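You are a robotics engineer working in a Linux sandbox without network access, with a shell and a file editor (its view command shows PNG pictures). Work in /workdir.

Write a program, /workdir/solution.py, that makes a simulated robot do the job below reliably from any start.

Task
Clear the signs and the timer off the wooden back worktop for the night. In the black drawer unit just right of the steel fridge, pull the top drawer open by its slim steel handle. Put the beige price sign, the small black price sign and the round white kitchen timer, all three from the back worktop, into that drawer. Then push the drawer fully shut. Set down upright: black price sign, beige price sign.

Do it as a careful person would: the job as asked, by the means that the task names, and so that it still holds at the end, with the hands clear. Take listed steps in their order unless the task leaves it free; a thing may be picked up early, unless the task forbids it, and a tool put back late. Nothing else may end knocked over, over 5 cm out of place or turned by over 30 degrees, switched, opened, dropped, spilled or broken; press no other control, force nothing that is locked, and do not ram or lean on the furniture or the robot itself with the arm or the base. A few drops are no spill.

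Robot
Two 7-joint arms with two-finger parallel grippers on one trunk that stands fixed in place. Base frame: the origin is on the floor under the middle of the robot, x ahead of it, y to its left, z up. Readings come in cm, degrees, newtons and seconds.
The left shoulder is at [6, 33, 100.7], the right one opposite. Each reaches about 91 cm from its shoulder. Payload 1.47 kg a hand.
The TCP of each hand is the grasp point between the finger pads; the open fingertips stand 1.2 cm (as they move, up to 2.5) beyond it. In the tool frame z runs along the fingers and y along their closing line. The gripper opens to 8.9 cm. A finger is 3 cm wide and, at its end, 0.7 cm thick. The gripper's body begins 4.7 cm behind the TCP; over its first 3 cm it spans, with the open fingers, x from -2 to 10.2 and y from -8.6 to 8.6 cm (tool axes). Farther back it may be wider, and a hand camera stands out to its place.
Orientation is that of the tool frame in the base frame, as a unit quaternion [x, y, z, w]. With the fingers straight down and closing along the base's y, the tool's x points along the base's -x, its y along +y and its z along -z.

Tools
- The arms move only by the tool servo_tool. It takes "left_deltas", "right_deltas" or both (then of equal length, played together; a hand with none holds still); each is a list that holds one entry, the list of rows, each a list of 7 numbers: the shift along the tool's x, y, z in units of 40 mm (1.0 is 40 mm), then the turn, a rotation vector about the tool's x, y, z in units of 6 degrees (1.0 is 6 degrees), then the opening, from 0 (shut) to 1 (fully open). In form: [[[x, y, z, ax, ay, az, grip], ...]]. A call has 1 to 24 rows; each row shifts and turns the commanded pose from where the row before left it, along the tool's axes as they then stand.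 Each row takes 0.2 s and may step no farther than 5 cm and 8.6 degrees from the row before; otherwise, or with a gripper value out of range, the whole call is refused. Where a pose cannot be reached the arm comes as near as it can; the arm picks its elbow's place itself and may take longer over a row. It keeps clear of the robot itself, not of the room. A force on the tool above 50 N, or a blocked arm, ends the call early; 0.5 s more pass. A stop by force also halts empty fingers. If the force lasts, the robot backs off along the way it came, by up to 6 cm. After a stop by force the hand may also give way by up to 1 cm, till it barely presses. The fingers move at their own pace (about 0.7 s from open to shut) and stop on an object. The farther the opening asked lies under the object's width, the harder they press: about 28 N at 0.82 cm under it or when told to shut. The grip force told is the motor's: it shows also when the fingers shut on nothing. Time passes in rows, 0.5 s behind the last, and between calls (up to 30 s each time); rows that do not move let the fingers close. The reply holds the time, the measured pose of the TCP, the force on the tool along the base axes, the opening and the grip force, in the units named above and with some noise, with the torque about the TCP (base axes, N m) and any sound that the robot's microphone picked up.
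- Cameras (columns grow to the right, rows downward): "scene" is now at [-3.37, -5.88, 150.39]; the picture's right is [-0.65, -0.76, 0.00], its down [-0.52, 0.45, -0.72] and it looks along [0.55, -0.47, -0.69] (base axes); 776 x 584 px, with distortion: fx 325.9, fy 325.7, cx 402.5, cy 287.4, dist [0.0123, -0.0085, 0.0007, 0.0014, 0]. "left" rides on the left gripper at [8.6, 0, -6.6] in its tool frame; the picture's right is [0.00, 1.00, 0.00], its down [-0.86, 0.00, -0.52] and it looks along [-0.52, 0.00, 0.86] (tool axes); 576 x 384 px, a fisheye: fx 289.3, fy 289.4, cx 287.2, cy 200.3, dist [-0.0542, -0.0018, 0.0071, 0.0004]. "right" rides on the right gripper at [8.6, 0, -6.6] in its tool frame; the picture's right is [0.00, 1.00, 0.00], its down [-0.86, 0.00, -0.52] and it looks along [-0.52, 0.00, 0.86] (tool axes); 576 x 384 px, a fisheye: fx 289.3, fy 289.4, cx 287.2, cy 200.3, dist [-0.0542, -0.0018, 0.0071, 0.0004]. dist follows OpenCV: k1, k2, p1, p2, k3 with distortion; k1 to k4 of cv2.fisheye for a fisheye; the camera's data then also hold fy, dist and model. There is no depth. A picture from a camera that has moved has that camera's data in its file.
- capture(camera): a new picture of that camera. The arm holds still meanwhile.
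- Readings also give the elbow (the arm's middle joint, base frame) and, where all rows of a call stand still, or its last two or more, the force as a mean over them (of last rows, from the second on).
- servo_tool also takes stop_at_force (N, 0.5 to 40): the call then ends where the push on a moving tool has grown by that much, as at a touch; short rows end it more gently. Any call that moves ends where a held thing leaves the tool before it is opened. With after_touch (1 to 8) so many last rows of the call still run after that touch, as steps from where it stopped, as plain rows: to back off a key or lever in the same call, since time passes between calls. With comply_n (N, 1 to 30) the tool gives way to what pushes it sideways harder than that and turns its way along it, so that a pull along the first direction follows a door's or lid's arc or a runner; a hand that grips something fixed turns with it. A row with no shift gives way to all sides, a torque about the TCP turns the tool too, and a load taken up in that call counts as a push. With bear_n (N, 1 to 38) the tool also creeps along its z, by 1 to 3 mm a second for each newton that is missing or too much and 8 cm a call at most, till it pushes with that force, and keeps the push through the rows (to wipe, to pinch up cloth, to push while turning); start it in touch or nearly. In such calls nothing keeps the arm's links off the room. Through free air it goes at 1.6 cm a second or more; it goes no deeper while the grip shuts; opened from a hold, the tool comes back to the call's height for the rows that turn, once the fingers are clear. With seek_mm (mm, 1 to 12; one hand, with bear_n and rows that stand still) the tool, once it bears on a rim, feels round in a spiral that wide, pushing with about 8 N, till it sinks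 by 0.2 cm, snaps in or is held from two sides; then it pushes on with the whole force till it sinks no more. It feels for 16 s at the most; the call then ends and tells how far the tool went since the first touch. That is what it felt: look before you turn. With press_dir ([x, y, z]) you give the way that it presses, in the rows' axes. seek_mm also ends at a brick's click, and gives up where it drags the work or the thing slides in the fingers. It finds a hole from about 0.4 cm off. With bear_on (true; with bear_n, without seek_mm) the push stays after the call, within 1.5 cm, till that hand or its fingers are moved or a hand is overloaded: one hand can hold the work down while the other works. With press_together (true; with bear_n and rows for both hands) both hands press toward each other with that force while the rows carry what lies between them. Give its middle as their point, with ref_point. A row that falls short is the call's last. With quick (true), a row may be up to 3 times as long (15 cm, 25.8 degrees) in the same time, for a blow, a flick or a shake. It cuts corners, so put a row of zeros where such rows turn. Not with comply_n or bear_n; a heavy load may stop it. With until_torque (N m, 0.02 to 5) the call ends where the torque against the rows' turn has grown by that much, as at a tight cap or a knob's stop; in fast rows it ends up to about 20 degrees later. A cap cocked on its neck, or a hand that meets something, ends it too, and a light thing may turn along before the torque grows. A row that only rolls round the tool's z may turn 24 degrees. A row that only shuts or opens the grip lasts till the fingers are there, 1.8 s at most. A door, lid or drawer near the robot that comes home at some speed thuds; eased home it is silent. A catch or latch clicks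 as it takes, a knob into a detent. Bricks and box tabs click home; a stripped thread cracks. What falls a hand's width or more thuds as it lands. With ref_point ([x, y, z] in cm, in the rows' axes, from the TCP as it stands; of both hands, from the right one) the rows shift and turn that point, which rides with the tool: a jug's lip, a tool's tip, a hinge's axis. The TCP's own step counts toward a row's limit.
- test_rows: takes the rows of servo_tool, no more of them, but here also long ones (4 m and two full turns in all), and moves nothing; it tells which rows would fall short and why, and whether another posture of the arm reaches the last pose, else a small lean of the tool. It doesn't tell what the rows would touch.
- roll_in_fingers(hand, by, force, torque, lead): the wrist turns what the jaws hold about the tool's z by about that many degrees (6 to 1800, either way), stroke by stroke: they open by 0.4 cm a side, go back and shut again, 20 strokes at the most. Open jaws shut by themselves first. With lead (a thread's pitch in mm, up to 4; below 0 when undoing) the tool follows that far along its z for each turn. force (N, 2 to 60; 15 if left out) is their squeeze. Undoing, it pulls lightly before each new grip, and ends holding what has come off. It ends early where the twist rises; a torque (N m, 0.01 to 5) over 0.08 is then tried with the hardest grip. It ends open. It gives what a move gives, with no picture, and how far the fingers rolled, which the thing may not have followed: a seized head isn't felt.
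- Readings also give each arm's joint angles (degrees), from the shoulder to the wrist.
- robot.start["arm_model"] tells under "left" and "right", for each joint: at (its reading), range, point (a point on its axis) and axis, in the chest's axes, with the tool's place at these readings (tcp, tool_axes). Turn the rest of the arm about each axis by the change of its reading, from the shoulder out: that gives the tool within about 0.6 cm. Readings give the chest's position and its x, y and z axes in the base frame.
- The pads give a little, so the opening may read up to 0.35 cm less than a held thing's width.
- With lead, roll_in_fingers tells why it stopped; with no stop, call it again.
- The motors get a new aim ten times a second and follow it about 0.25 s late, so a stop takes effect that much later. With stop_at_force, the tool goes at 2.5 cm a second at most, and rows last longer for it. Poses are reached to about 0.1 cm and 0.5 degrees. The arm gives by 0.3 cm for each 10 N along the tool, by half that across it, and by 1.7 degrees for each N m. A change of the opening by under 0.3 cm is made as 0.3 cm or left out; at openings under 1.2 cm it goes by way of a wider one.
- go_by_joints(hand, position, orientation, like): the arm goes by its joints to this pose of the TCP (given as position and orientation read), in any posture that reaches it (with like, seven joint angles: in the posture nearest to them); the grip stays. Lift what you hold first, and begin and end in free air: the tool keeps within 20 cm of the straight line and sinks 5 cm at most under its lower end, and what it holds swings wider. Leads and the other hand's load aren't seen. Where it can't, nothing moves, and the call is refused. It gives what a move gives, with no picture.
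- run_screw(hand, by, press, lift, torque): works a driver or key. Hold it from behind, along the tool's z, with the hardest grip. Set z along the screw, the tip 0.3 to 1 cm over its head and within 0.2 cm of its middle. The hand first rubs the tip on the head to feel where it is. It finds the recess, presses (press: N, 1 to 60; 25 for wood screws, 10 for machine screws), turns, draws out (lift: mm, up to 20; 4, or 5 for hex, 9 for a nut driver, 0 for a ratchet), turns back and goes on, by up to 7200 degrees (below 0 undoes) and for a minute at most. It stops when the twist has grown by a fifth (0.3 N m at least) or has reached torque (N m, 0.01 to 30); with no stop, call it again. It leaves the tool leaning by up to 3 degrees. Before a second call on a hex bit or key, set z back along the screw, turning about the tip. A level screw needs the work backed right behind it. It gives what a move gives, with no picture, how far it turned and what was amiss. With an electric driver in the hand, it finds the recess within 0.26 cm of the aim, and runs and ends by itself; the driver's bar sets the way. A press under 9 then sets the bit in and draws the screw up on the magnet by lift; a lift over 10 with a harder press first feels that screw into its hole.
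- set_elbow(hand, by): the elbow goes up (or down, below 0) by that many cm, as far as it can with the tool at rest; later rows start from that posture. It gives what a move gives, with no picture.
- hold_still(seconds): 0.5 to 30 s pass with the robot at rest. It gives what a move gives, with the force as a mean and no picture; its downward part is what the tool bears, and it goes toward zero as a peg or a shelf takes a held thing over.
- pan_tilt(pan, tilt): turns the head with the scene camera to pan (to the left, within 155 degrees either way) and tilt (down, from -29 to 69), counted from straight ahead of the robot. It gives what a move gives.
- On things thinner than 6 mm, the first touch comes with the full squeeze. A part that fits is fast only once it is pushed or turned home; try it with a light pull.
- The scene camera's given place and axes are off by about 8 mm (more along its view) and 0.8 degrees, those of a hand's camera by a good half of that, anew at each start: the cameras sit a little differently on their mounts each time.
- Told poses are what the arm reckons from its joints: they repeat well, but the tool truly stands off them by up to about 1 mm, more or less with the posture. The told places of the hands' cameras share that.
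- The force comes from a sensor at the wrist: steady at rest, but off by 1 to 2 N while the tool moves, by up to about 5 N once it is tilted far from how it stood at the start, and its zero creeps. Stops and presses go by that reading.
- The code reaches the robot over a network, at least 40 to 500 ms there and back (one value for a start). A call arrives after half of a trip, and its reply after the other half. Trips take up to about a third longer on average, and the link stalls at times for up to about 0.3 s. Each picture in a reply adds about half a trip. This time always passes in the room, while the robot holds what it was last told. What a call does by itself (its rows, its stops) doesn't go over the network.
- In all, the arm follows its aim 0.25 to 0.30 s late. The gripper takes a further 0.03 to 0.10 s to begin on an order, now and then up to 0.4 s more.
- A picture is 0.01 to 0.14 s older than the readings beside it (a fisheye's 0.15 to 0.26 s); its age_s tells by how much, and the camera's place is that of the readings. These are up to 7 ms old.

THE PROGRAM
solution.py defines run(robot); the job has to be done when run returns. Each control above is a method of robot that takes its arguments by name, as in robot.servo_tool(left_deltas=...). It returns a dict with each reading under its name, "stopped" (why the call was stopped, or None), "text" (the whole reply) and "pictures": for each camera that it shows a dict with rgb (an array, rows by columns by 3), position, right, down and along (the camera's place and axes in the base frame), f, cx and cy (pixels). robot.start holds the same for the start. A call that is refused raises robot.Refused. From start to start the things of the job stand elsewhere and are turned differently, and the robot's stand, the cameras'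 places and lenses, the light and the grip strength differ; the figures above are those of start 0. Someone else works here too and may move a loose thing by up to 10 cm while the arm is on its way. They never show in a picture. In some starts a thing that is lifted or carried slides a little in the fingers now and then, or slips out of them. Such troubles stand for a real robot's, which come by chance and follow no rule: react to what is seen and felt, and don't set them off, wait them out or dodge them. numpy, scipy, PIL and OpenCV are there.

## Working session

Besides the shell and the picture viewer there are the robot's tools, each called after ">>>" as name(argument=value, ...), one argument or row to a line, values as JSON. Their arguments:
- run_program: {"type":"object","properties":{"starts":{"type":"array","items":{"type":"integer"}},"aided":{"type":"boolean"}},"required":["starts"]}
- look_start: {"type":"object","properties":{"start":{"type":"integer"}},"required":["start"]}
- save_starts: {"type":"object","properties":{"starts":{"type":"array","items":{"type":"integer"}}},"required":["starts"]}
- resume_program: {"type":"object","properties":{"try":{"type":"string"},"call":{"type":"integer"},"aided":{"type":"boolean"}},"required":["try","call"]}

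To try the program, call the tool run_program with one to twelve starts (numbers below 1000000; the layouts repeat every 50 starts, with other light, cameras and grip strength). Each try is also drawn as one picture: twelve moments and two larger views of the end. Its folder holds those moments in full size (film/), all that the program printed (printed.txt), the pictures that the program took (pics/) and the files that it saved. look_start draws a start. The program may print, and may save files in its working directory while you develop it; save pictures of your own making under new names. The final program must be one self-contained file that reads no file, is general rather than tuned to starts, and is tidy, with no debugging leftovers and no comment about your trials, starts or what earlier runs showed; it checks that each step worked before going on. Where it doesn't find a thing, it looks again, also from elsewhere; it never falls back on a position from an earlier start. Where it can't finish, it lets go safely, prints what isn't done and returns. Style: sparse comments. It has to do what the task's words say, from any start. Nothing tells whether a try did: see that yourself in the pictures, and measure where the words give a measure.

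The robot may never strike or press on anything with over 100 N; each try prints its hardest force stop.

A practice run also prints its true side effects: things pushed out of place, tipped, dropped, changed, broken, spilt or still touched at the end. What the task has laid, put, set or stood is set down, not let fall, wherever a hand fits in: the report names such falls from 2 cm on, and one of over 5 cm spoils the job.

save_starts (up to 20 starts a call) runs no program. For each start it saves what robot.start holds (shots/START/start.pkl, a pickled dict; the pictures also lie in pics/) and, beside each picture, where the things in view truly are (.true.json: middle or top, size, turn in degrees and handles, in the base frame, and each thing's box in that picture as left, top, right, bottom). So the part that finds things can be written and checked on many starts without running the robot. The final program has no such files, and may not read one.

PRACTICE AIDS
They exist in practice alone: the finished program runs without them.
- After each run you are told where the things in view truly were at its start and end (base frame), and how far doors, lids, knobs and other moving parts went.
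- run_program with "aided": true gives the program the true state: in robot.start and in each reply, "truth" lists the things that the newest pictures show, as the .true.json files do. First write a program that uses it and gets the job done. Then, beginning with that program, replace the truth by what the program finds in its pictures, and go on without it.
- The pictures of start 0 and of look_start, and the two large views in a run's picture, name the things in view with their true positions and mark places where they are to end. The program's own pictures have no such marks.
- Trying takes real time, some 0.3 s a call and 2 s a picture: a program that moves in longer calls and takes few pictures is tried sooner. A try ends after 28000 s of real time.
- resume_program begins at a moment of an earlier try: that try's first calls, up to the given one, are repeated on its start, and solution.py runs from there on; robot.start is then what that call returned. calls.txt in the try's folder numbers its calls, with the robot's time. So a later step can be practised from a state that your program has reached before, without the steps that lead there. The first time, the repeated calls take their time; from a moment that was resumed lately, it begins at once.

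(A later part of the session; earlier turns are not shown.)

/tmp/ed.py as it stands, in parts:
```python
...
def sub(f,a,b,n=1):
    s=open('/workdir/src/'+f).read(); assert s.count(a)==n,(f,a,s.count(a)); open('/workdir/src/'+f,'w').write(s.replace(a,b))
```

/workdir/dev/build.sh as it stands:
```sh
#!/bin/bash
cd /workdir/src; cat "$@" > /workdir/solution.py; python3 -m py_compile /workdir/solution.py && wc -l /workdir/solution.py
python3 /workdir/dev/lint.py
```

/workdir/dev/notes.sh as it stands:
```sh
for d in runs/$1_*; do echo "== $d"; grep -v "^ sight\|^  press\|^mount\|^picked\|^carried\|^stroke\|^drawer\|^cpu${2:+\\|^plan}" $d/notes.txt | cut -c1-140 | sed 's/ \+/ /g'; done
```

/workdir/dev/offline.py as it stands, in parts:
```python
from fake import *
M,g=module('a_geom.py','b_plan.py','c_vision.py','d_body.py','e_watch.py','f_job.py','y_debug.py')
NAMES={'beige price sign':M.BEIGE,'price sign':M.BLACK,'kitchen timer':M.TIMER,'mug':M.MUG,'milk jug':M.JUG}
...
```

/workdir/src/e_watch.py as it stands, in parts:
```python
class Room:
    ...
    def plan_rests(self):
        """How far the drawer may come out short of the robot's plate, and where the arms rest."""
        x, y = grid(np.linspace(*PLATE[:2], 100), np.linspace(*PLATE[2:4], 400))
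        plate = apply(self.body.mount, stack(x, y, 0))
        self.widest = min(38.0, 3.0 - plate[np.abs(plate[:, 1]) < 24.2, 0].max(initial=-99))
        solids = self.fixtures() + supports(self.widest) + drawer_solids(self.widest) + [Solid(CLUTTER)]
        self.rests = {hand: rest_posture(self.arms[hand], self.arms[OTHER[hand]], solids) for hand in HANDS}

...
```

```bash
cd /workdir; bash dev/notes.sh 042
```

```text
== runs/042_start137
plan timer right 5.47 8.90 pitch 70.00 [0. 0.] 6.92 [ 4.5 -3. 91. -0. ] slid 2.0 cpu 4
plan timer right 1.70 8.90 pitch 80.00 [0. 0.] 15.18 [ -8.6 10. 76.8 -120. ] slid 2.8 cpu 8
plan beige sign right 1.10 4.60 pitch 78.00 [0. 0.] 7.79 [ -7.7 -5. 76.8 -60. ] slid 1.4 cpu 22
plan black sign right 1.43 4.60 pitch 74.00 [0. 0.] 0.39 [ 18. -11. 91. -15.] slid 3.0 cpu 15
plan black sign right 1.93 4.60 pitch 70.00 [0. 0.] 9.27 [-3. 7.5 76.8 60. ] slid 3.0 cpu 11
plan timer right 2.32 8.90 pitch 60.00 [0. 0.] 1.12 [ 4.5 -15. 91. -0. ] slid 3.0 cpu 2
plan timer right 1.72 8.90 pitch 80.00 [0. 0.] 15.00 [ -8.6 12.5 76.8 -15. ] slid 1.7 cpu 5
== runs/042_start159
plan timer right 1.30 8.90 pitch 90.00 [0. 0.] 1.02 [-10.4 12.5 76.8 30. ] slid 3.0 cpu 2
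plan beige sign right 1.47 4.60 pitch 73.00 [0. 0.] 1.20 [-14.1 -10. 76.8 -90. ] slid 3.0 cpu 1
plan black sign right 5.50 6.80 pitch 40.00 [-15. 12.] 5.76 [-15.9 -0. 76.8 60. ] slid 2.3 cpu 6
plan timer right 1.30 8.90 pitch 90.00 [0. 0.] 0.96 [-10.4 12.5 76.8 30. ] slid 3.0 cpu 2
== runs/042_start172
plan timer right 1.59 8.90 pitch 80.00 [0. 0.] 1.17 [-9. 7.5 76.8 15. ] slid 3.0 cpu 2
plan beige sign right 1.48 4.60 pitch 51.00 [0. 0.] 0.66 [ -13.5 -10. 76.8 -105. ] slid 3.0 cpu 2
plan black sign right 1.57 4.60 pitch 74.00 [0. 0.] 1.44 [ -13.5 15. 76.8 -150. ] slid 3.0 cpu 1
plan timer right 1.59 8.90 pitch 80.00 [0. 0.] 0.98 [-9. 7.5 76.8 -0. ] slid 3.0 cpu 2
== runs/042_start173
plan timer right 2.30 8.90 pitch 60.00 [0. 0.] 2.36 [-11.8 -12.5 76.8 -15. ] slid 1.1 cpu 3
SWING right 142.10 [ 14. -70. 42. 143. -16. 78. -63.] [ 3. -76. 49. 144. -18. 79. -59.] [ 19. -60. 44. 142. -32. 88. -43.] None
SWING right 142.10 [ 25. -65. 35. 143. -14. 77. -68.] [ 3. -76. 49. 144. -18. 79. -59.] [ 19. -60. 44. 142. -32. 88. -43.] None
SWING right 142.10 [ 46. -54. 22. 141. -10. 76. -77.] [ 3. -76. 49. 144. -18. 79. -59.] [ 19. -60. 44. 142. -32. 88. -43.] None
SWING right 142.10 [ 88. -31. -4. 138. -2. 73. -94.] [ 3. -76. 49. 144. -18. 79. -59.] [ 19. -60. 44. 142. -32. 88. -43.] None
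plan beige sign right 12.11 4.60 pitch 56.00 [ 0. 36.] 2.66 [ -15.4 10. 76.8 -105. ] slid 1.8 cpu 6
plan black sign left 1.36 4.60 pitch 74.00 [0. 0.] 2.83 [-8.3 -7.5 76.8 15. ] slid 3.0 cpu 10
plan timer right 2.28 8.90 pitch 60.00 [0. 0.] 4.88 [-11.8 -15. 76.8 15. ] slid 3.0 cpu 4
== runs/042_start177
plan timer right 3.44 8.90 pitch 50.00 [0. 0.] 6.20 [-10.3 -12.5 76.8 -45. ] slid 3.0 cpu 11
plan beige sign right 4.11 6.80 pitch 78.00 [ 0. 24.] 0.64 [ -13.9 12.5 76.8 -135. ] slid 1.2 cpu 4
plan black sign right 1.62 4.60 pitch 70.00 [0. 0.] 1.38 [ -6.6 5. 76.8 135. ] slid 2.6 cpu 2
plan timer right 2.64 8.90 pitch 50.00 [0. 0.] 1.31 [-10.3 -12.5 76.8 -30. ] slid 3.0 cpu 1
== runs/042_start178
plan timer right 1.50 8.90 pitch 80.00 [0. 0.] 1.33 [-10.3 12.5 76.8 75. ] slid 3.0 cpu 5
plan beige sign right 1.81 4.60 pitch 73.00 [0. 0.] 2.21 [ -5.9 -2.5 76.8 120. ] slid 3.0 cpu 8
plan black sign right 1.65 4.60 pitch 74.00 [0. 0.] 7.27 [-13.3 -15. 76.8 -30. ] slid 1.7 cpu 27
plan timer right 1.50 8.90 pitch 80.00 [0. 0.] 1.26 [-10.3 12.5 76.8 75. ] slid 3.0 cpu 6
== runs/042_start187
plan timer right 5.52 8.90 pitch 70.00 [0. 0.] 6.98 [ 4.5 9. 91. 45. ] slid 1.2 cpu 5
plan timer right 1.72 8.90 pitch 80.00 [0. 0.] 10.03 [ -7.9 12.5 76.8 -135. ] slid 2.7 cpu 8
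plan beige sign right 1.26 4.60 pitch 73.00 [0. 0.] 6.59 [ -7.9 -10. 76.8 -75. ] slid 2.3 cpu 23
plan black sign left 2.22 4.60 pitch 50.00 [0. 0.] 4.48 [ -7.9 2.5 76.8 -60. ] slid 2.8 cpu 7
plan timer right 2.32 8.90 pitch 60.00 [0. 0.] 1.13 [ 4.5 -15. 91. -0. ] slid 3.0 cpu 2
plan timer left 1.97 8.90 pitch 60.00 [0. 0.] 9.53 [-5. 12.5 76.8 75. ] slid 2.6 cpu 4
== runs/042_start37
plan timer right 4.97 8.90 pitch 70.00 [0. 0.] 6.92 [ 4.5 -3. 91. -0. ] slid 2.1 cpu 4
plan timer right 1.70 8.90 pitch 80.00 [0. 0.] 17.41 [ -8.5 7.5 76.8 -105. ] slid 3.0 cpu 10
plan beige sign right 1.22 4.60 pitch 73.00 [0. 0.] 8.10 [ -8.5 -10. 76.8 -75. ] slid 2.3 cpu 21
plan black sign right 1.44 4.60 pitch 74.00 [0. 0.] 0.40 [ 18. -11. 91. -15.] slid 3.0 cpu 14
plan black sign right 1.93 4.60 pitch 70.00 [0. 0.] 8.05 [-3. 2.5 76.8 60. ] slid 2.7 cpu 15
plan timer right 2.32 8.90 pitch 60.00 [0. 0.] 1.12 [ 4.5 -15. 91. -0. ] slid 3.0 cpu 2
plan timer left 1.97 8.90 pitch 60.00 [0. 0.] 15.85 [-4.8 15. 76.8 75. ] slid 2.8 cpu 5
== runs/042_start85
plan timer left 2.18 8.90 pitch 50.00 [0. 0.] 2.30 [-6.4 -5. 76.8 90. ] slid 3.0 cpu 2
plan beige sign left 1.45 4.60 pitch 62.00 [0. 0.] 1.74 [ -11.5 10. 76.8 -105. ] slid 3.0 cpu 4
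plan black sign left 1.60 4.60 pitch 74.00 [0. 0.] 3.08 [-13.2 -15. 76.8 -15. ] slid 3.0 cpu 7
STOP left 281.50 [-14.2 -13.3 91.2] ['stop_at_force'] stopped in row 3 (left hand): the held thing left the tool; the commanded pose is now
LOST black sign [-13.1 -15. 76.8 -15.1] 
SHOVE 5 [-0.2 5.2] black sign left 2.41 [ -9.3 -12.4 76.8 -13.5] back
SHOVE 5 [1.9 5.2] black sign left 2.18 [ -7.3 -12.4 76.8 -13.2] back
SHOVE 5 [-2.1 5.3] black sign left 2.68 [-11.3 -12.4 76.8 -13. ] back
SHOVE 5 [-3.9 5.4] black sign left 3.10 [-13.3 -12.4 76.8 -13.9] back
SHOVE 5 [-0.5 4.7] black sign left 1.11 [-11.3 -12.4 76.8 -14. ] back
TIP black sign True left 0.56 [-11.9 -15.7 76.8 -14.6] 
plan black sign left 1.79 4.60 pitch 70.00 [0. 0.] 3.32 [-11.5 -15. 76.8 -30. ] slid 3.0 cpu 4
plan timer left 3.40 8.90 pitch 50.00 [0. 0.] 3.30 [-4.7 -5. 76.8 75. ] slid 3.0 cpu 2
== runs/042_start86
plan timer left 3.36 8.90 pitch 50.00 [0. 0.] 5.24 [ -8.2 -12.5 76.8 -0. ] slid 3.0 cpu 11
plan beige sign left 1.55 4.60 pitch 73.00 [0. 0.] 1.74 [-11.7 12.5 76.8 135. ] slid 3.0 cpu 2
plan black sign right 3.04 4.60 pitch 50.00 [0. 0.] 2.84 [-13.5 5. 76.8 135. ] slid 2.8 cpu 9
plan timer left 2.71 8.90 pitch 50.00 [0. 0.] 1.97 [ -8.2 -12.5 76.8 -0. ] slid 3.0 cpu 2
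== runs/042_start87
plan timer right 5.41 8.90 pitch 70.00 [0. 0.] 6.93 [ 4.5 9. 91. 30. ] slid 1.2 cpu 6
plan timer right 1.77 8.90 pitch 80.00 [0. 0.] 8.62 [ -8. 12.5 76.8 -150. ] slid 2.7 cpu 7
plan beige sign right 1.29 4.60 pitch 73.00 [0. 0.] 6.16 [ -8. -10. 76.8 -60. ] slid 2.3 cpu 11
plan black sign right 1.98 4.60 pitch 70.00 [0. 0.] 4.98 [-4. 5. 76.8 60. ] slid 3.0 cpu 8
plan timer right 2.32 8.90 pitch 60.00 [0. 0.] 1.13 [ 4.5 -15. 91. -0. ] slid 3.0 cpu 2
plan timer right 1.72 8.90 pitch 80.00 [0. 0.] 10.03 [ -8. 12.5 76.8 -105. ] slid 1.6 cpu 4
== runs/042_start89
plan timer right 1.48 8.90 pitch 80.00 [0. 0.] 1.41 [-9. 12.5 76.8 60. ] slid 3.0 cpu 5
plan beige sign right 0.56 4.60 pitch 78.00 [0. 0.] 1.30 [-12. -7.5 76.8 -45. ] slid 3.0 cpu 2
plan black sign right 2.78 4.60 pitch 50.00 [0. 0.] 6.42 [-6. 2.5 76.8 90. ] slid 1.5 cpu 21
plan timer right 1.30 8.90 pitch 90.00 [0. 0.] 2.40 [-10.5 12.5 76.8 -60. ] slid 3.0 cpu 5
```

```bash
cd /workdir; for d in runs/042_* runs/037_*; do echo -n "$d: "; grep "^stroke\|^drawer" $d/notes.txt | awk '{ if ($1=="stroke") printf "S(%s %s w%s) ", substr($2,1,1),$3,$4; else printf "D%s ", $2 }'; echo; done; grep -B2 -A40 "^LOST" runs/042_start85/notes.txt | cut -c1-150 | head -70
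```

```text
runs/042_start137: D3.00 S(r 20.94 w1.15) D20.90 S(r 10.61 w1.15) D10.70 S(l 0.24 w1.15) D0.20 
runs/042_start159: D2.90 S(l 28.96 w1.15) D29.10 S(r 19.78 w1.11) D20.00 S(l 10.10 w1.15) D9.70 S(l -0.20 w1.15) D0.00 
runs/042_start172: D2.90 S(r 26.11 w1.15) D26.00 S(r 4.28 w1.13) D3.90 S(l -0.08 w1.13) D0.30 
runs/042_start173: D3.10 S(l 24.15 w1.13) D24.10 S(r 28.25 w1.15) D28.40 S(l 4.94 w1.15) D5.20 S(l 0.25 w1.15) D0.30 
runs/042_start177: D3.10 S(r 28.93 w1.16) D28.90 S(r 5.07 w1.12) D5.20 S(r 0.11 w1.16) D0.00 
runs/042_start178: D2.90 S(l 25.80 w1.15) D25.70 S(l 12.94 w1.15) D12.50 S(l -0.55 w1.15) D0.10 
runs/042_start187: D2.80 S(r 21.62 w1.16) D21.40 S(r 10.69 w1.16) D10.30 S(l -0.58 w1.12) D0.10 
runs/042_start37: D3.10 S(r 21.07 w1.16) D20.80 S(r 10.50 w1.16) D10.20 S(l -0.18 w1.16) D0.10 
runs/042_start85: D3.00 S(l 27.75 w1.16) D27.80 S(l 4.92 w1.16) D5.10 S(r 0.01 w1.16) D0.10 
runs/042_start86: D3.10 S(l 28.36 w1.16) D28.20 S(l 4.92 w1.12) D4.80 S(r 0.18 w1.16) D0.30 
runs/042_start87: D3.00 S(r 21.64 w1.15) D21.50 S(r 3.62 w1.12) D3.40 S(l -0.19 w1.12) D0.10 
runs/042_start89: D2.90 S(l 26.22 w1.16) D26.00 S(l 13.11 w1.12) D13.30 S(l -0.10 w1.12) D0.10 
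runs/037_start124: D3.20 S(r 28.85 w1.15) D28.90 S(r 19.77 w1.12) D19.50 S(r 6.83 w1.12) D6.90 S(r -0.14 w1.12) D0.00 
runs/037_start125: D3.40 S(r 28.81 w1.12) D28.80 S(r 14.68 w1.12) D14.20 S(r -0.17 w1.12) D0.20 
runs/037_start126: D2.80 S(r 28.63 w1.15) D28.70 S(l 9.69 w1.15) D9.80 S(r 0.07 w1.15) D0.00 
runs/037_start127: D3.20 S(r 28.69 w1.15) D28.80 S(r 5.21 w1.12) D5.20 S(r 0.03 w1.15) D0.00 
runs/037_start128: D3.20 S(l 22.72 w1.16) D22.60 S(l 11.45 w1.16) D11.30 S(l 0.02 w1.12) D0.20 
runs/037_start129: D3.20 S(r 28.88 w1.17) D29.00 S(l 5.10 w1.17) D5.50 S(r 0.43 w1.17) D0.20 
runs/037_start150: D3.10 S(r 27.87 w1.16) D27.60 S(r 4.79 w1.13) D4.90 S(l 0.10 w1.13) D0.30 
runs/037_start151: D2.90 S(l 28.64 w1.12) D28.80 S(r 5.18 w1.12) D5.20 S(r -0.01 w1.12) D0.10 
runs/037_start152: D2.80 S(r 28.62 w1.16) D28.80 S(r 5.23 w1.12) D5.50 S(l 0.03 w1.16) D0.00 
runs/037_start153: D2.70 S(r 28.36 w1.16) D28.90 S(r 10.07 w1.16) D9.60 S(r -0.05 w1.12) D0.40 
runs/037_start154: D3.20 S(r 28.71 w1.17) D28.50 S(r 9.67 w1.11) D9.70 S(r -0.16 w1.11) D0.00 
runs/037_start155: D3.40 S(r 28.85 w1.17) D28.80 S(r 5.11 w1.17) D5.10 S(r -0.17 w1.11) D0.00 
picked black sign 0.29 t 268.90
STOP left 281.50 [-14.2 -13.3  91.2] ['stop_at_force'] stopped in row 3 (left hand): the held thing left the tool; the commanded pose is now the measu
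LOST black sign [-13.1 -15.   76.8 -15.1] 
 sight black sign [19] [ -9.1 -17.7  76.8 -12.8] back [204, 95, 67, 62, 59]
 sight black sign [19, 20] [ -9.  -17.7  76.8 -13.5] back [401, 171, 133, 98, 92]
  press 5.60 [ -9.5 -16.7  82.1] 0.00
SHOVE 5 [-0.2  5.2] black sign left 2.41 [ -9.3 -12.4  76.8 -13.5] back
 sight black sign [21] [ -9.1 -17.5  76.8 -13.6] back [258, 142, 91, 42, 41]
 sight black sign [21, 22] [ -9.1 -17.6  76.8 -13.2] back [400, 180, 118, 63, 55]
  press 5.50 [ -9.6 -16.8  82.1] 0.00
SHOVE 5 [1.9 5.2] black sign left 2.18 [ -7.3 -12.4  76.8 -13.2] back
 sight black sign [23] [ -9.1 -17.7  76.8 -12.5] back [257, 126, 114, 55, 54]
 sight black sign [23, 24] [ -9.1 -17.7  76.8 -13. ] back [429, 170, 144, 55, 53]
  press 5.00 [ -9.5 -16.8  82. ] 0.00
SHOVE 5 [-2.1  5.3] black sign left 2.68 [-11.3 -12.4  76.8 -13. ] back
 sight black sign [25] [ -9.2 -17.8  76.8 -12.9] back [177, 99, 45, 44, 40]
 sight black sign [25, 26] [ -9.3 -17.8  76.8 -13.9] back [344, 121, 67, 52, 49]
  press 5.00 [ -9.8 -16.9  82.1] 0.00
SHOVE 5 [-3.9  5.4] black sign left 3.10 [-13.3 -12.4  76.8 -13.9] back
 sight black sign [27] [-10.6 -17.3  76.8 -14.2] back [170, 94, 50, 41, 34]
 sight black sign [27, 28] [-10.8 -17.2  76.8 -14. ] back [335, 148, 137, 71, 63]
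  press 5.20 [-11.1 -16.   82.1] 0.00
SHOVE 5 [-0.5  4.7] black sign left 1.11 [-11.3 -12.4  76.8 -14. ] back
 sight black sign [29] [-11.2 -12.7  76.8 -14. ] back [198, 112, 49, 46, 45]
 sight black sign [29, 30] [-11.2 -12.8  76.8 -14.6] back [371, 122, 88, 43, 36]
  press 9.80 [-11.2 -13.2  81.9] 0.00
TIP black sign True left 0.56 [-11.9 -15.7  76.8 -14.6] 
 sight black sign [31] [-11.4 -13.3  76.8 -15.5]  [237, 109, 90, 86, 66]
 sight black sign [31, 32] [-11.4 -13.3  76.8 -15.9]  [328, 109, 74, 72, 55]
plan black sign left 1.79 4.60 pitch 70.00 [0. 0.] 3.32 [-11.5 -15.   76.8 -30. ] slid 3.0 cpu 4
picked black sign 0.29 t 542.40
  press 4.30 [-12.1 -13.2  81.5] 0.29
carried black sign [-11.5 -15.1  76.8 -30. ] 
 sight black sign [34] [-11.8 -14.8  76.8 -29.9]  [178, 88, 73, 70, 44]
 sight black sign [34, 35] [-11.6 -14.9  76.8 -32.5]  [336, 70, 67, 52, 39]
 sight timer [36] [ 22.5 -30.   91.   -0. ]  [258, 72]
 sight timer [36, 37] [ 22.7 -30.   91.   -0. ]  [339, 92]
plan timer left 3.40 8.90 pitch 50.00 [0. 0.] 3.30 [-4.7 -5.  76.8 75. ] slid 3.0 cpu 2
picked timer 6.20 t 621.20
  press -0.10 [-5.4 -5.3 80.6] 6.20
  press 7.30 [-5.5 -5.3 80.4] 6.20
carried timer [-4.7 -5.1 76.8 75.1] 
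 sight timer [39] [-4.9 -5.1 76.8 -0. ]  [120, 55]
```

```bash
cd /tmp; python3 - <<'E'
from ed import sub
sub('e_watch.py',"3.0 - plate[np.abs(plate[:, 1]) < 24.2, 0]","3.6 - plate[np.abs(plate[:, 1]) < 24.1, 0]")
E
cd /workdir; dev/build.sh a_geom.py b_plan.py c_vision.py d_body.py e_watch.py f_job.py; cp solution.py old/solution_043.py
```

```text
1725 /workdir/solution.py
```

>>> run_program(
  starts=[40,41,42,43,44,45,46,47,48,49],
)

```text
start 40: the program ran to its end; ended at 499 s after 196 calls; force stops 0; side effects: none; picture: runs/043_start40/film.png
truly, at the start (base frame, cm): top right back counter drawer middle [73.6, 19.0, 78.8], slid to 3.0 (shut 0.0, open 47.5); kitchen timer middle [71.7, -3.8, 92.7], turned 61.0 degrees; price sign middle [62.1, 22.3, 93.9], turned -48.0 degrees; beige price sign middle [74.2, 11.3, 95.0], turned -180.0 degrees; oven door middle [55.1, -36.0, 122.9], turned to 0.0 degrees (shut 0.0, open 88.0)
truly, at the end (base frame, cm): top right back counter drawer middle [76.6, 19.0, 78.8], slid to 0.0 (shut 0.0, open 47.5); kitchen timer middle [72.3, 6.8, 78.5], turned 46.0 degrees; price sign middle [66.6, 14.0, 79.6], turned -105.0 degrees; beige price sign middle [70.5, 28.0, 80.8], turned -120.0 degrees; oven stop key middle [55.2, -24.3, 153.0], slid to -0.0 (shut 0.0, open 0.2); oven time dial middle [54.1, -24.3, 147.5], turned to 0.0 degrees (shut 0.0, open 180.0); oven start key middle [55.2, -47.7, 153.0], slid to -0.0 (shut 0.0, open 0.2); oven door middle [55.1, -36.0, 122.9], turned to 0.0 degrees (shut 0.0, open 88.0); right espresso machine steam knob middle [60.6, 65.5, 129.2], turned to 0.0 degrees (shut 0.0, open 90.0)
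truly, parts that move: top right back counter drawer slides from 0 (shut) to 475 (open) mm: 30 at the start, -0 to 287.9 on the way, 0 at the end; oven door turns from 0 (shut) to 88 (open) degrees: 0 at the start, 0 to 0 on the way, 0 at the end; right espresso machine steam knob turns from 0 (shut) to 90 (open) degrees: 0 at the start, 0 to 0 on the way, 0 at the end; dial turns from 0 (shut) to 355 (open) degrees: 0 at the start, 0 to 0.1 on the way, 0.1 at the end; coffee grinder speed dial turns from 0 (shut) to 120 (open) degrees: 0 at the start, 0 to 0 on the way, 0 at the end; second right back counter drawer slides from 0 (shut) to 475 (open) mm: 0 at the start, 0 to 0 on the way, 0 at the end; third right back counter drawer slides from 0 (shut) to 475 (open) mm: 0 at the start, 0 to 0 on the way, 0 at the end; oven power switch turns from -9 (shut) to 9 (open) degrees: 9 at the start, 9 to 9 on the way, 9 at the end
Done.

start 41: the program ran to its end; ended at 457 s after 194 calls; force stops 0; side effects: none; picture: runs/043_start41/film.png
truly, at the start (base frame, cm): top right back counter drawer middle [83.6, 14.0, 78.8], slid to 3.0 (shut 0.0, open 47.5); kitchen timer middle [82.6, -6.2, 92.7], turned -37.0 degrees; price sign middle [87.3, 32.4, 93.9], turned -108.0 degrees; beige price sign middle [71.4, 7.6, 95.0], turned 72.0 degrees
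truly, at the end (base frame, cm): top right back counter drawer middle [86.6, 14.0, 78.8], slid to 0.0 (shut 0.0, open 47.5); kitchen timer middle [84.0, 26.8, 78.5], turned 9.0 degrees; price sign middle [87.3, 32.4, 93.9], turned -108.0 degrees; beige price sign middle [78.6, 5.2, 80.8], turned 60.0 degrees; oven stop key middle [65.2, -29.3, 153.0], slid to -0.0 (shut 0.0, open 0.2); oven time dial middle [64.1, -29.3, 147.5], turned to 0.0 degrees (shut 0.0, open 180.0); oven start key middle [65.2, -52.7, 153.0], slid to -0.0 (shut 0.0, open 0.2); oven door middle [65.1, -41.0, 122.9], turned to 0.0 degrees (shut 0.0, open 88.0)
truly, parts that move: top right back counter drawer slides from 0 (shut) to 475 (open) mm: 30 at the start, -0 to 286.2 on the way, 0 at the end; dial turns from 0 (shut) to 355 (open) degrees: 0 at the start, 0 to 0.2 on the way, 0.1 at the end; oven door turns from 0 (shut) to 88 (open) degrees: 0 at the start, 0 to 0 on the way, 0 at the end; right espresso machine steam knob turns from 0 (shut) to 90 (open) degrees: 0 at the start, 0 to 0 on the way, 0 at the end; oven power switch turns from -9 (shut) to 9 (open) degrees: 9 at the start, 9 to 9 on the way, 9 at the end; second right back counter drawer slides from 0 (shut) to 475 (open) mm: 0 at the start, 0 to 0 on the way, 0 at the end; third right back counter drawer slides from 0 (shut) to 475 (open) mm: 0 at the start, 0 to 0 on the way, 0 at the end; right espresso machine brew knob turns from 0 (shut) to 60 (open) degrees: 0 at the start, 0 to 0 on the way, 0 at the end
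Left for now: no hand gets at the black sign.
Left for now: no hand gets at the black sign.
Not done: putting away the black sign.

start 42: the program ran to its end; ended at 560 s after 226 calls; force stops 0; side effects: none; picture: runs/043_start42/film.png
truly, at the start (base frame, cm): top right back counter drawer middle [78.6, 14.0, 78.8], slid to 3.0 (shut 0.0, open 47.5); kitchen timer middle [87.2, 0.2, 92.7], turned 173.0 degrees; price sign middle [63.2, 16.8, 93.9], turned -101.0 degrees; beige price sign middle [62.7, 1.7, 95.0], turned 41.0 degrees; oven door middle [60.1, -41.0, 122.9], turned to 0.0 degrees (shut 0.0, open 88.0)
truly, at the end (base frame, cm): top right back counter drawer middle [81.6, 14.0, 78.8], slid to 0.0 (shut 0.0, open 47.5); kitchen timer middle [71.4, 27.4, 78.5], turned -65.0 degrees; price sign middle [70.5, 10.1, 79.6], turned -90.0 degrees; beige price sign middle [76.2, 3.0, 80.8], turned 45.0 degrees; oven stop key middle [60.2, -29.3, 153.0], slid to -0.0 (shut 0.0, open 0.2); oven time dial middle [59.1, -29.3, 147.5], turned to 0.0 degrees (shut 0.0, open 180.0); oven start key middle [60.2, -52.7, 153.0], slid to -0.0 (shut 0.0, open 0.2); oven door middle [60.1, -41.0, 122.9], turned to 0.0 degrees (shut 0.0, open 88.0); right espresso machine steam knob middle [65.6, 60.5, 129.2], turned to 0.0 degrees (shut 0.0, open 90.0)
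truly, parts that move: top right back counter drawer slides from 0 (shut) to 475 (open) mm: 30 at the start, -0 to 287.3 on the way, 0 at the end; oven door turns from 0 (shut) to 88 (open) degrees: 0 at the start, 0 to 0 on the way, 0 at the end; right espresso machine steam knob turns from 0 (shut) to 90 (open) degrees: 0 at the start, 0 to 0 on the way, 0 at the end; dial turns from 0 (shut) to 355 (open) degrees: 0 at the start, 0 to 1.2 on the way, 1 at the end; coffee grinder speed dial turns from 0 (shut) to 120 (open) degrees: 0 at the start, 0 to 0 on the way, 0 at the end; second right back counter drawer slides from 0 (shut) to 475 (open) mm: 0 at the start, 0 to 0 on the way, 0 at the end; third right back counter drawer slides from 0 (shut) to 475 (open) mm: 0 at the start, 0 to 0 on the way, 0 at the end; oven power switch turns from -9 (shut) to 9 (open) degrees: 9 at the start, 9 to 9 on the way, 9 at the end
Done.

start 43: the program ran to its end; ended at 493 s after 190 calls; force stops 0; side effects: none; picture: runs/043_start43/film.png
truly, at the start (base frame, cm): top right back counter drawer middle [73.6, 19.0, 78.8], slid to 3.0 (shut 0.0, open 47.5); kitchen timer middle [55.4, -1.4, 92.7], turned 30.0 degrees; price sign middle [81.8, 9.8, 93.9], turned -31.0 degrees; beige price sign middle [79.0, -6.5, 95.0], turned 82.0 degrees; dial middle [55.4, -1.4, 95.8], turned to 0.0 degrees (shut 0.0, open 355.0); oven door middle [55.1, -36.0, 122.9], turned to 0.0 degrees (shut 0.0, open 88.0); mug middle [67.0, 27.0, 95.7], turned -70.0 degrees; milk jug middle [65.0, 39.0, 96.0], turned -90.0 degrees
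truly, at the end (base frame, cm): top right back counter drawer middle [76.6, 19.0, 78.8], slid to 0.0 (shut 0.0, open 47.5); kitchen timer middle [68.5, 6.4, 78.5], turned 45.0 degrees; price sign middle [74.9, 12.3, 79.6], turned -29.0 degrees; beige price sign middle [68.5, 24.6, 80.8], turned -180.0 degrees; oven stop key middle [55.2, -24.3, 153.0], slid to -0.0 (shut 0.0, open 0.2); oven time dial middle [54.1, -24.3, 147.5], turned to 0.0 degrees (shut 0.0, open 180.0); oven start key middle [55.2, -47.7, 153.0], slid to -0.0 (shut 0.0, open 0.2); oven door middle [55.1, -36.0, 122.9], turned to 0.0 degrees (shut 0.0, open 88.0); right espresso machine steam knob middle [60.6, 65.5, 129.2], turned to 0.0 degrees (shut 0.0, open 90.0)
truly, parts that move: top right back counter drawer slides from 0 (shut) to 475 (open) mm: 30 at the start, -0 to 288.6 on the way, 0 at the end; dial turns from 0 (shut) to 355 (open) degrees: 0 at the start, 0 to 0 on the way, 0 at the end; oven door turns from 0 (shut) to 88 (open) degrees: 0 at the start, 0 to 0 on the way, 0 at the end; right espresso machine steam knob turns from 0 (shut) to 90 (open) degrees: 0 at the start, 0 to 0 on the way, 0 at the end; coffee grinder speed dial turns from 0 (shut) to 120 (open) degrees: 0 at the start, 0 to 0 on the way, 0 at the end; oven power switch turns from -9 (shut) to 9 (open) degrees: 9 at the start, 9 to 9 on the way, 9 at the end; second right back counter drawer slides from 0 (shut) to 475 (open) mm: 0 at the start, 0 to 0 on the way, 0 at the end; third right back counter drawer slides from 0 (shut) to 475 (open) mm: 0 at the start, 0 to 0 on the way, 0 at the end
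Done.

start 44: the program ran to its end; ended at 510 s after 220 calls; force stops 0; side effects: none; picture: runs/043_start44/film.png
truly, at the start (base frame, cm): top right back counter drawer middle [78.5, 9.0, 78.8], slid to 3.0 (shut 0.0, open 47.5); kitchen timer middle [62.4, -4.9, 92.7], turned 27.0 degrees; price sign middle [71.6, 3.7, 93.9], turned -102.0 degrees; beige price sign middle [77.6, -14.0, 95.0], turned -80.0 degrees; dial middle [62.4, -4.9, 95.8], turned to 0.0 degrees (shut 0.0, open 355.0); oven door middle [60.1, -46.0, 122.9], turned to 0.0 degrees (shut 0.0, open 88.0); mug middle [68.4, 23.0, 95.7], turned -70.0 degrees
truly, at the end (base frame, cm): top right back counter drawer middle [81.5, 9.0, 78.8], slid to -0.0 (shut 0.0, open 47.5); kitchen timer middle [73.5, 21.8, 78.5], turned 13.0 degrees; price sign middle [77.8, 15.7, 79.6], turned -150.0 degrees; beige price sign middle [72.0, -0.8, 80.8], turned -90.0 degrees; oven stop key middle [60.2, -34.3, 153.0], slid to -0.0 (shut 0.0, open 0.2); oven time dial middle [59.1, -34.3, 147.5], turned to 0.0 degrees (shut 0.0, open 180.0); oven start key middle [60.2, -57.7, 153.0], slid to -0.0 (shut 0.0, open 0.2); right espresso machine steam knob middle [65.6, 55.5, 129.2], turned to 0.0 degrees (shut 0.0, open 90.0); oven door middle [60.1, -46.0, 122.9], turned to 0.0 degrees (shut 0.0, open 88.0)
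truly, parts that move: top right back counter drawer slides from 0 (shut) to 475 (open) mm: 30 at the start, -0 to 287.4 on the way, -0 at the end; dial turns from 0 (shut) to 355 (open) degrees: 0 at the start, 0 to 0 on the way, 0 at the end; oven door turns from 0 (shut) to 88 (open) degrees: 0 at the start, 0 to 0 on the way, 0 at the end; right espresso machine steam knob turns from 0 (shut) to 90 (open) degrees: 0 at the start, 0 to 0 on the way, 0 at the end; coffee grinder speed dial turns from 0 (shut) to 120 (open) degrees: 0 at the start, 0 to 0 on the way, 0 at the end; right espresso machine brew knob turns from 0 (shut) to 60 (open) degrees: 0 at the start, 0 to 0 on the way, 0 at the end; oven power switch turns from -9 (shut) to 9 (open) degrees: 9 at the start, 9 to 9 on the way, 9 at the end; second right back counter drawer slides from 0 (shut) to 475 (open) mm: 0 at the start, 0 to 0 on the way, 0 at the end
Done.

start 45: the program ran to its end; ended at 508 s after 226 calls; force stops 0; side effects: none; picture: runs/043_start45/film.png
truly, at the start (base frame, cm): top right back counter drawer middle [73.5, 9.0, 78.8], slid to 3.0 (shut 0.0, open 47.5); kitchen timer middle [80.7, -5.5, 92.7], turned 66.0 degrees; price sign middle [63.0, 10.3, 93.9], turned 145.0 degrees; beige price sign middle [68.9, -11.3, 95.0], turned -24.0 degrees; oven door middle [55.1, -46.0, 122.9], turned to 0.0 degrees (shut 0.0, open 88.0); mug middle [67.0, 26.5, 95.7], turned -70.0 degrees; milk jug middle [65.0, 38.5, 96.0], turned -90.0 degrees
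truly, at the end (base frame, cm): top right back counter drawer middle [76.5, 9.0, 78.8], slid to 0.0 (shut 0.0, open 47.5); kitchen timer middle [70.4, 4.3, 78.5], turned 106.0 degrees; top right back counter drawer inside top [83.1, 9.0, 76.8], turned -90.0 degrees; price sign middle [66.4, -1.7, 79.6], turned 150.0 degrees; beige price sign middle [66.9, 18.7, 80.8], turned -105.0 degrees; oven stop key middle [55.2, -34.3, 153.0], slid to -0.0 (shut 0.0, open 0.2); oven time dial middle [54.1, -34.3, 147.5], turned to 0.0 degrees (shut 0.0, open 180.0); oven start key middle [55.2, -57.7, 153.0], slid to -0.0 (shut 0.0, open 0.2); right espresso machine steam knob middle [60.6, 55.5, 129.2], turned to 0.0 degrees (shut 0.0, open 90.0); oven door middle [55.1, -46.0, 122.9], turned to 0.0 degrees (shut 0.0, open 88.0)
truly, parts that move: top right back counter drawer slides from 0 (shut) to 475 (open) mm: 30 at the start, -0 to 286 on the way, 0 at the end; oven door turns from 0 (shut) to 88 (open) degrees: 0 at the start, 0 to 0 on the way, 0 at the end; right espresso machine steam knob turns from 0 (shut) to 90 (open) degrees: 0 at the start, 0 to 0 on the way, 0 at the end; dial turns from 0 (shut) to 355 (open) degrees: 0 at the start, 0 to 19.7 on the way, 1 at the end; coffee grinder speed dial turns from 0 (shut) to 120 (open) degrees: 0 at the start, 0 to 0 on the way, 0 at the end; second right back counter drawer slides from 0 (shut) to 475 (open) mm: 0 at the start, 0 to 0 on the way, 0 at the end; third right back counter drawer slides from 0 (shut) to 475 (open) mm: 0 at the start, 0 to 0 on the way, 0 at the end; oven power switch turns from -9 (shut) to 9 (open) degrees: 9 at the start, 9 to 9 on the way, 9 at the end
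Done.

start 46: the program ran to its end; ended at 425 s after 192 calls; force stops 0; side effects: none; picture: runs/043_start46/film.png
truly, at the start (base frame, cm): top right back counter drawer middle [73.5, 14.0, 78.8], slid to 3.0 (shut 0.0, open 47.5); kitchen timer middle [55.8, -15.1, 92.7], turned 27.0 degrees; price sign middle [58.0, 21.6, 93.9], turned 100.0 degrees; beige price sign middle [72.8, 10.9, 95.0], turned -35.0 degrees; dial middle [55.8, -15.1, 95.8], turned to 0.0 degrees (shut 0.0, open 355.0); mug middle [67.0, 38.9, 95.7], turned -70.0 degrees; oven door middle [55.1, -41.0, 122.9], turned to 0.0 degrees (shut 0.0, open 88.0); milk jug middle [65.0, 51.0, 96.0], turned -90.0 degrees
truly, at the end (base frame, cm): top right back counter drawer middle [76.5, 14.0, 78.8], slid to 0.0 (shut 0.0, open 47.5); kitchen timer middle [70.5, 1.7, 78.5], turned 27.0 degrees; price sign middle [66.3, 26.4, 79.6], turned -105.0 degrees; beige price sign middle [72.1, 15.4, 80.8], turned -60.0 degrees; oven stop key middle [55.2, -29.3, 153.0], slid to -0.0 (shut 0.0, open 0.2); oven time dial middle [54.1, -29.3, 147.5], turned to 0.0 degrees (shut 0.0, open 180.0); oven start key middle [55.2, -52.7, 153.0], slid to -0.0 (shut 0.0, open 0.2); right espresso machine steam knob middle [60.6, 60.5, 129.2], turned to 0.0 degrees (shut 0.0, open 90.0); oven door middle [55.1, -41.0, 122.9], turned to 0.0 degrees (shut 0.0, open 88.0)
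truly, parts that move: top right back counter drawer slides from 0 (shut) to 475 (open) mm: 30 at the start, -0 to 287.3 on the way, 0 at the end; dial turns from 0 (shut) to 355 (open) degrees: 0 at the start, 0 to 0 on the way, 0 at the end; oven door turns from 0 (shut) to 88 (open) degrees: 0 at the start, 0 to 0 on the way, 0 at the end; coffee grinder speed dial turns from 0 (shut) to 120 (open) degrees: 0 at the start, 0 to 0 on the way, 0 at the end; right espresso machine steam knob turns from 0 (shut) to 90 (open) degrees: 0 at the start, 0 to 0 on the way, 0 at the end; right espresso machine brew knob turns from 0 (shut) to 60 (open) degrees: 0 at the start, 0 to 0 on the way, 0 at the end; oven power switch turns from -9 (shut) to 9 (open) degrees: 9 at the start, 9 to 9 on the way, 9 at the end; second right back counter drawer slides from 0 (shut) to 475 (open) mm: 0 at the start, 0 to 0 on the way, 0 at the end
Done.

start 47: the program ran to its end; ended at 457 s after 216 calls; force stops 0; side effects: none; picture: runs/043_start47/film.png
truly, at the start (base frame, cm): top right back counter drawer middle [68.6, 14.0, 78.8], slid to 3.0 (shut 0.0, open 47.5); kitchen timer middle [70.3, -14.5, 92.7], turned 45.0 degrees; price sign middle [73.2, 12.1, 93.9], turned -52.0 degrees; beige price sign middle [52.2, 8.2, 95.0], turned -61.0 degrees; mug middle [65.1, 28.0, 95.7], turned -70.0 degrees; oven door middle [50.1, -41.0, 122.9], turned to 0.0 degrees (shut 0.0, open 88.0); milk jug middle [63.1, 40.0, 96.0], turned -90.0 degrees
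truly, at the end (base frame, cm): top right back counter drawer middle [71.6, 14.0, 78.8], slid to 0.0 (shut 0.0, open 47.5); kitchen timer middle [67.2, 1.6, 78.5], turned 60.0 degrees; oven stop key middle [50.2, -29.3, 153.0], slid to -0.0 (shut 0.0, open 0.2); oven time dial middle [49.1, -29.3, 147.5], turned to 0.0 degrees (shut 0.0, open 180.0); oven start key middle [50.2, -52.7, 153.0], slid to -0.0 (shut 0.0, open 0.2); right espresso machine steam knob middle [55.6, 60.5, 129.2], turned to 0.0 degrees (shut 0.0, open 90.0); oven door middle [50.1, -41.0, 122.9], turned to 0.0 degrees (shut 0.0, open 88.0)
truly, parts that move: top right back counter drawer slides from 0 (shut) to 475 (open) mm: 30 at the start, -0 to 290.4 on the way, 0 at the end; oven door turns from 0 (shut) to 88 (open) degrees: 0 at the start, 0 to 0 on the way, 0 at the end; coffee grinder speed dial turns from 0 (shut) to 120 (open) degrees: 0 at the start, 0 to 0 on the way, 0 at the end; dial turns from 0 (shut) to 355 (open) degrees: 0 at the start, 0 to 0 on the way, 0 at the end; right espresso machine steam knob turns from 0 (shut) to 90 (open) degrees: 0 at the start, 0 to 0 on the way, 0 at the end; oven power switch turns from -9 (shut) to 9 (open) degrees: 9 at the start, 9 to 9 on the way, 9 at the end; second right back counter drawer slides from 0 (shut) to 475 (open) mm: 0 at the start, 0 to 0 on the way, 0 at the end; third right back counter drawer slides from 0 (shut) to 475 (open) mm: 0 at the start, 0 to 0 on the way, 0 at the end
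Done.

start 48: the program ran to its end; ended at 481 s after 185 calls; force stops 0; side effects: none; picture: runs/043_start48/film.png
truly, at the start (base frame, cm): top right back counter drawer middle [78.5, 9.0, 78.8], slid to 3.0 (shut 0.0, open 47.5); kitchen timer middle [64.2, -18.4, 92.7], turned -57.0 degrees; price sign middle [84.0, 28.5, 93.9], turned 76.0 degrees; beige price sign middle [73.7, 9.7, 95.0], turned -129.0 degrees; dial middle [64.2, -18.4, 95.8], turned to 0.0 degrees (shut 0.0, open 355.0)
truly, at the end (base frame, cm): top right back counter drawer middle [81.5, 9.0, 78.8], slid to -0.0 (shut 0.0, open 47.5); price sign middle [78.2, 4.6, 79.6], turned 60.0 degrees; beige price sign middle [79.1, 18.0, 80.8], turned -120.0 degrees; oven stop key middle [60.2, -34.3, 153.0], slid to -0.0 (shut 0.0, open 0.2); oven time dial middle [59.1, -34.3, 147.5], turned to 0.0 degrees (shut 0.0, open 180.0); oven start key middle [60.2, -57.7, 153.0], slid to -0.0 (shut 0.0, open 0.2); right espresso machine steam knob middle [65.6, 55.5, 129.2], turned to 0.0 degrees (shut 0.0, open 90.0); oven door middle [60.1, -46.0, 122.9], turned to 0.0 degrees (shut 0.0, open 88.0)
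truly, parts that move: top right back counter drawer slides from 0 (shut) to 475 (open) mm: 30 at the start, -0 to 288.3 on the way, -0 at the end; dial turns from 0 (shut) to 355 (open) degrees: 0 at the start, 0 to 0 on the way, 0 at the end; right espresso machine steam knob turns from 0 (shut) to 90 (open) degrees: 0 at the start, 0 to 0 on the way, 0 at the end; oven door turns from 0 (shut) to 88 (open) degrees: 0 at the start, 0 to 0 on the way, 0 at the end; coffee grinder speed dial turns from 0 (shut) to 120 (open) degrees: 0 at the start, 0 to 0 on the way, 0 at the end; right espresso machine brew knob turns from 0 (shut) to 60 (open) degrees: 0 at the start, 0 to 0 on the way, 0 at the end; oven power switch turns from -9 (shut) to 9 (open) degrees: 9 at the start, 9 to 9 on the way, 9 at the end; second right back counter drawer slides from 0 (shut) to 475 (open) mm: 0 at the start, 0 to 0 on the way, 0 at the end
Done.

start 49: the program ran to its end; ended at 591 s after 247 calls; force stops 0; side effects: none; picture: runs/043_start49/film.png
truly, at the start (base frame, cm): top right back counter drawer middle [78.5, 14.0, 78.8], slid to 3.0 (shut 0.0, open 47.5); kitchen timer middle [74.3, -12.0, 92.7], turned 142.0 degrees; price sign middle [62.3, -8.3, 93.9], turned -119.0 degrees; beige price sign middle [75.5, 2.3, 95.0], turned 160.0 degrees; oven door middle [60.1, -41.0, 122.9], turned to 0.0 degrees (shut 0.0, open 88.0); dial middle [74.3, -12.0, 95.8], turned to 0.0 degrees (shut 0.0, open 355.0)
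truly, at the end (base frame, cm): top right back counter drawer middle [81.5, 14.0, 78.8], slid to 0.0 (shut 0.0, open 47.5); kitchen timer middle [77.2, 9.2, 78.5], turned 141.0 degrees; price sign middle [76.7, 0.1, 79.6], turned 30.0 degrees; beige price sign middle [78.7, 25.0, 80.8], turned -135.0 degrees; oven stop key middle [60.2, -29.3, 153.0], slid to -0.0 (shut 0.0, open 0.2); oven time dial middle [59.1, -29.3, 147.5], turned to 0.0 degrees (shut 0.0, open 180.0); oven start key middle [60.2, -52.7, 153.0], slid to -0.0 (shut 0.0, open 0.2); oven door middle [60.1, -41.0, 122.9], turned to 0.0 degrees (shut 0.0, open 88.0); right espresso machine steam knob middle [65.6, 60.5, 129.2], turned to 0.0 degrees (shut 0.0, open 90.0)
truly, parts that move: top right back counter drawer slides from 0 (shut) to 475 (open) mm: 30 at the start, -0 to 287.9 on the way, 0 at the end; oven door turns from 0 (shut) to 88 (open) degrees: 0 at the start, 0 to 0 on the way, 0 at the end; dial turns from 0 (shut) to 355 (open) degrees: 0 at the start, 0 to 0 on the way, 0 at the end; right espresso machine steam knob turns from 0 (shut) to 90 (open) degrees: 0 at the start, 0 to 0 on the way, 0 at the end; coffee grinder speed dial turns from 0 (shut) to 120 (open) degrees: 0 at the start, 0 to 0 on the way, 0 at the end; oven power switch turns from -9 (shut) to 9 (open) degrees: 9 at the start, 9 to 9 on the way, 9 at the end; second right back counter drawer slides from 0 (shut) to 475 (open) mm: 0 at the start, 0 to 0 on the way, 0 at the end; third right back counter drawer slides from 0 (shut) to 475 (open) mm: 0 at the start, 0 to 0 on the way, 0 at the end
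Done.
```

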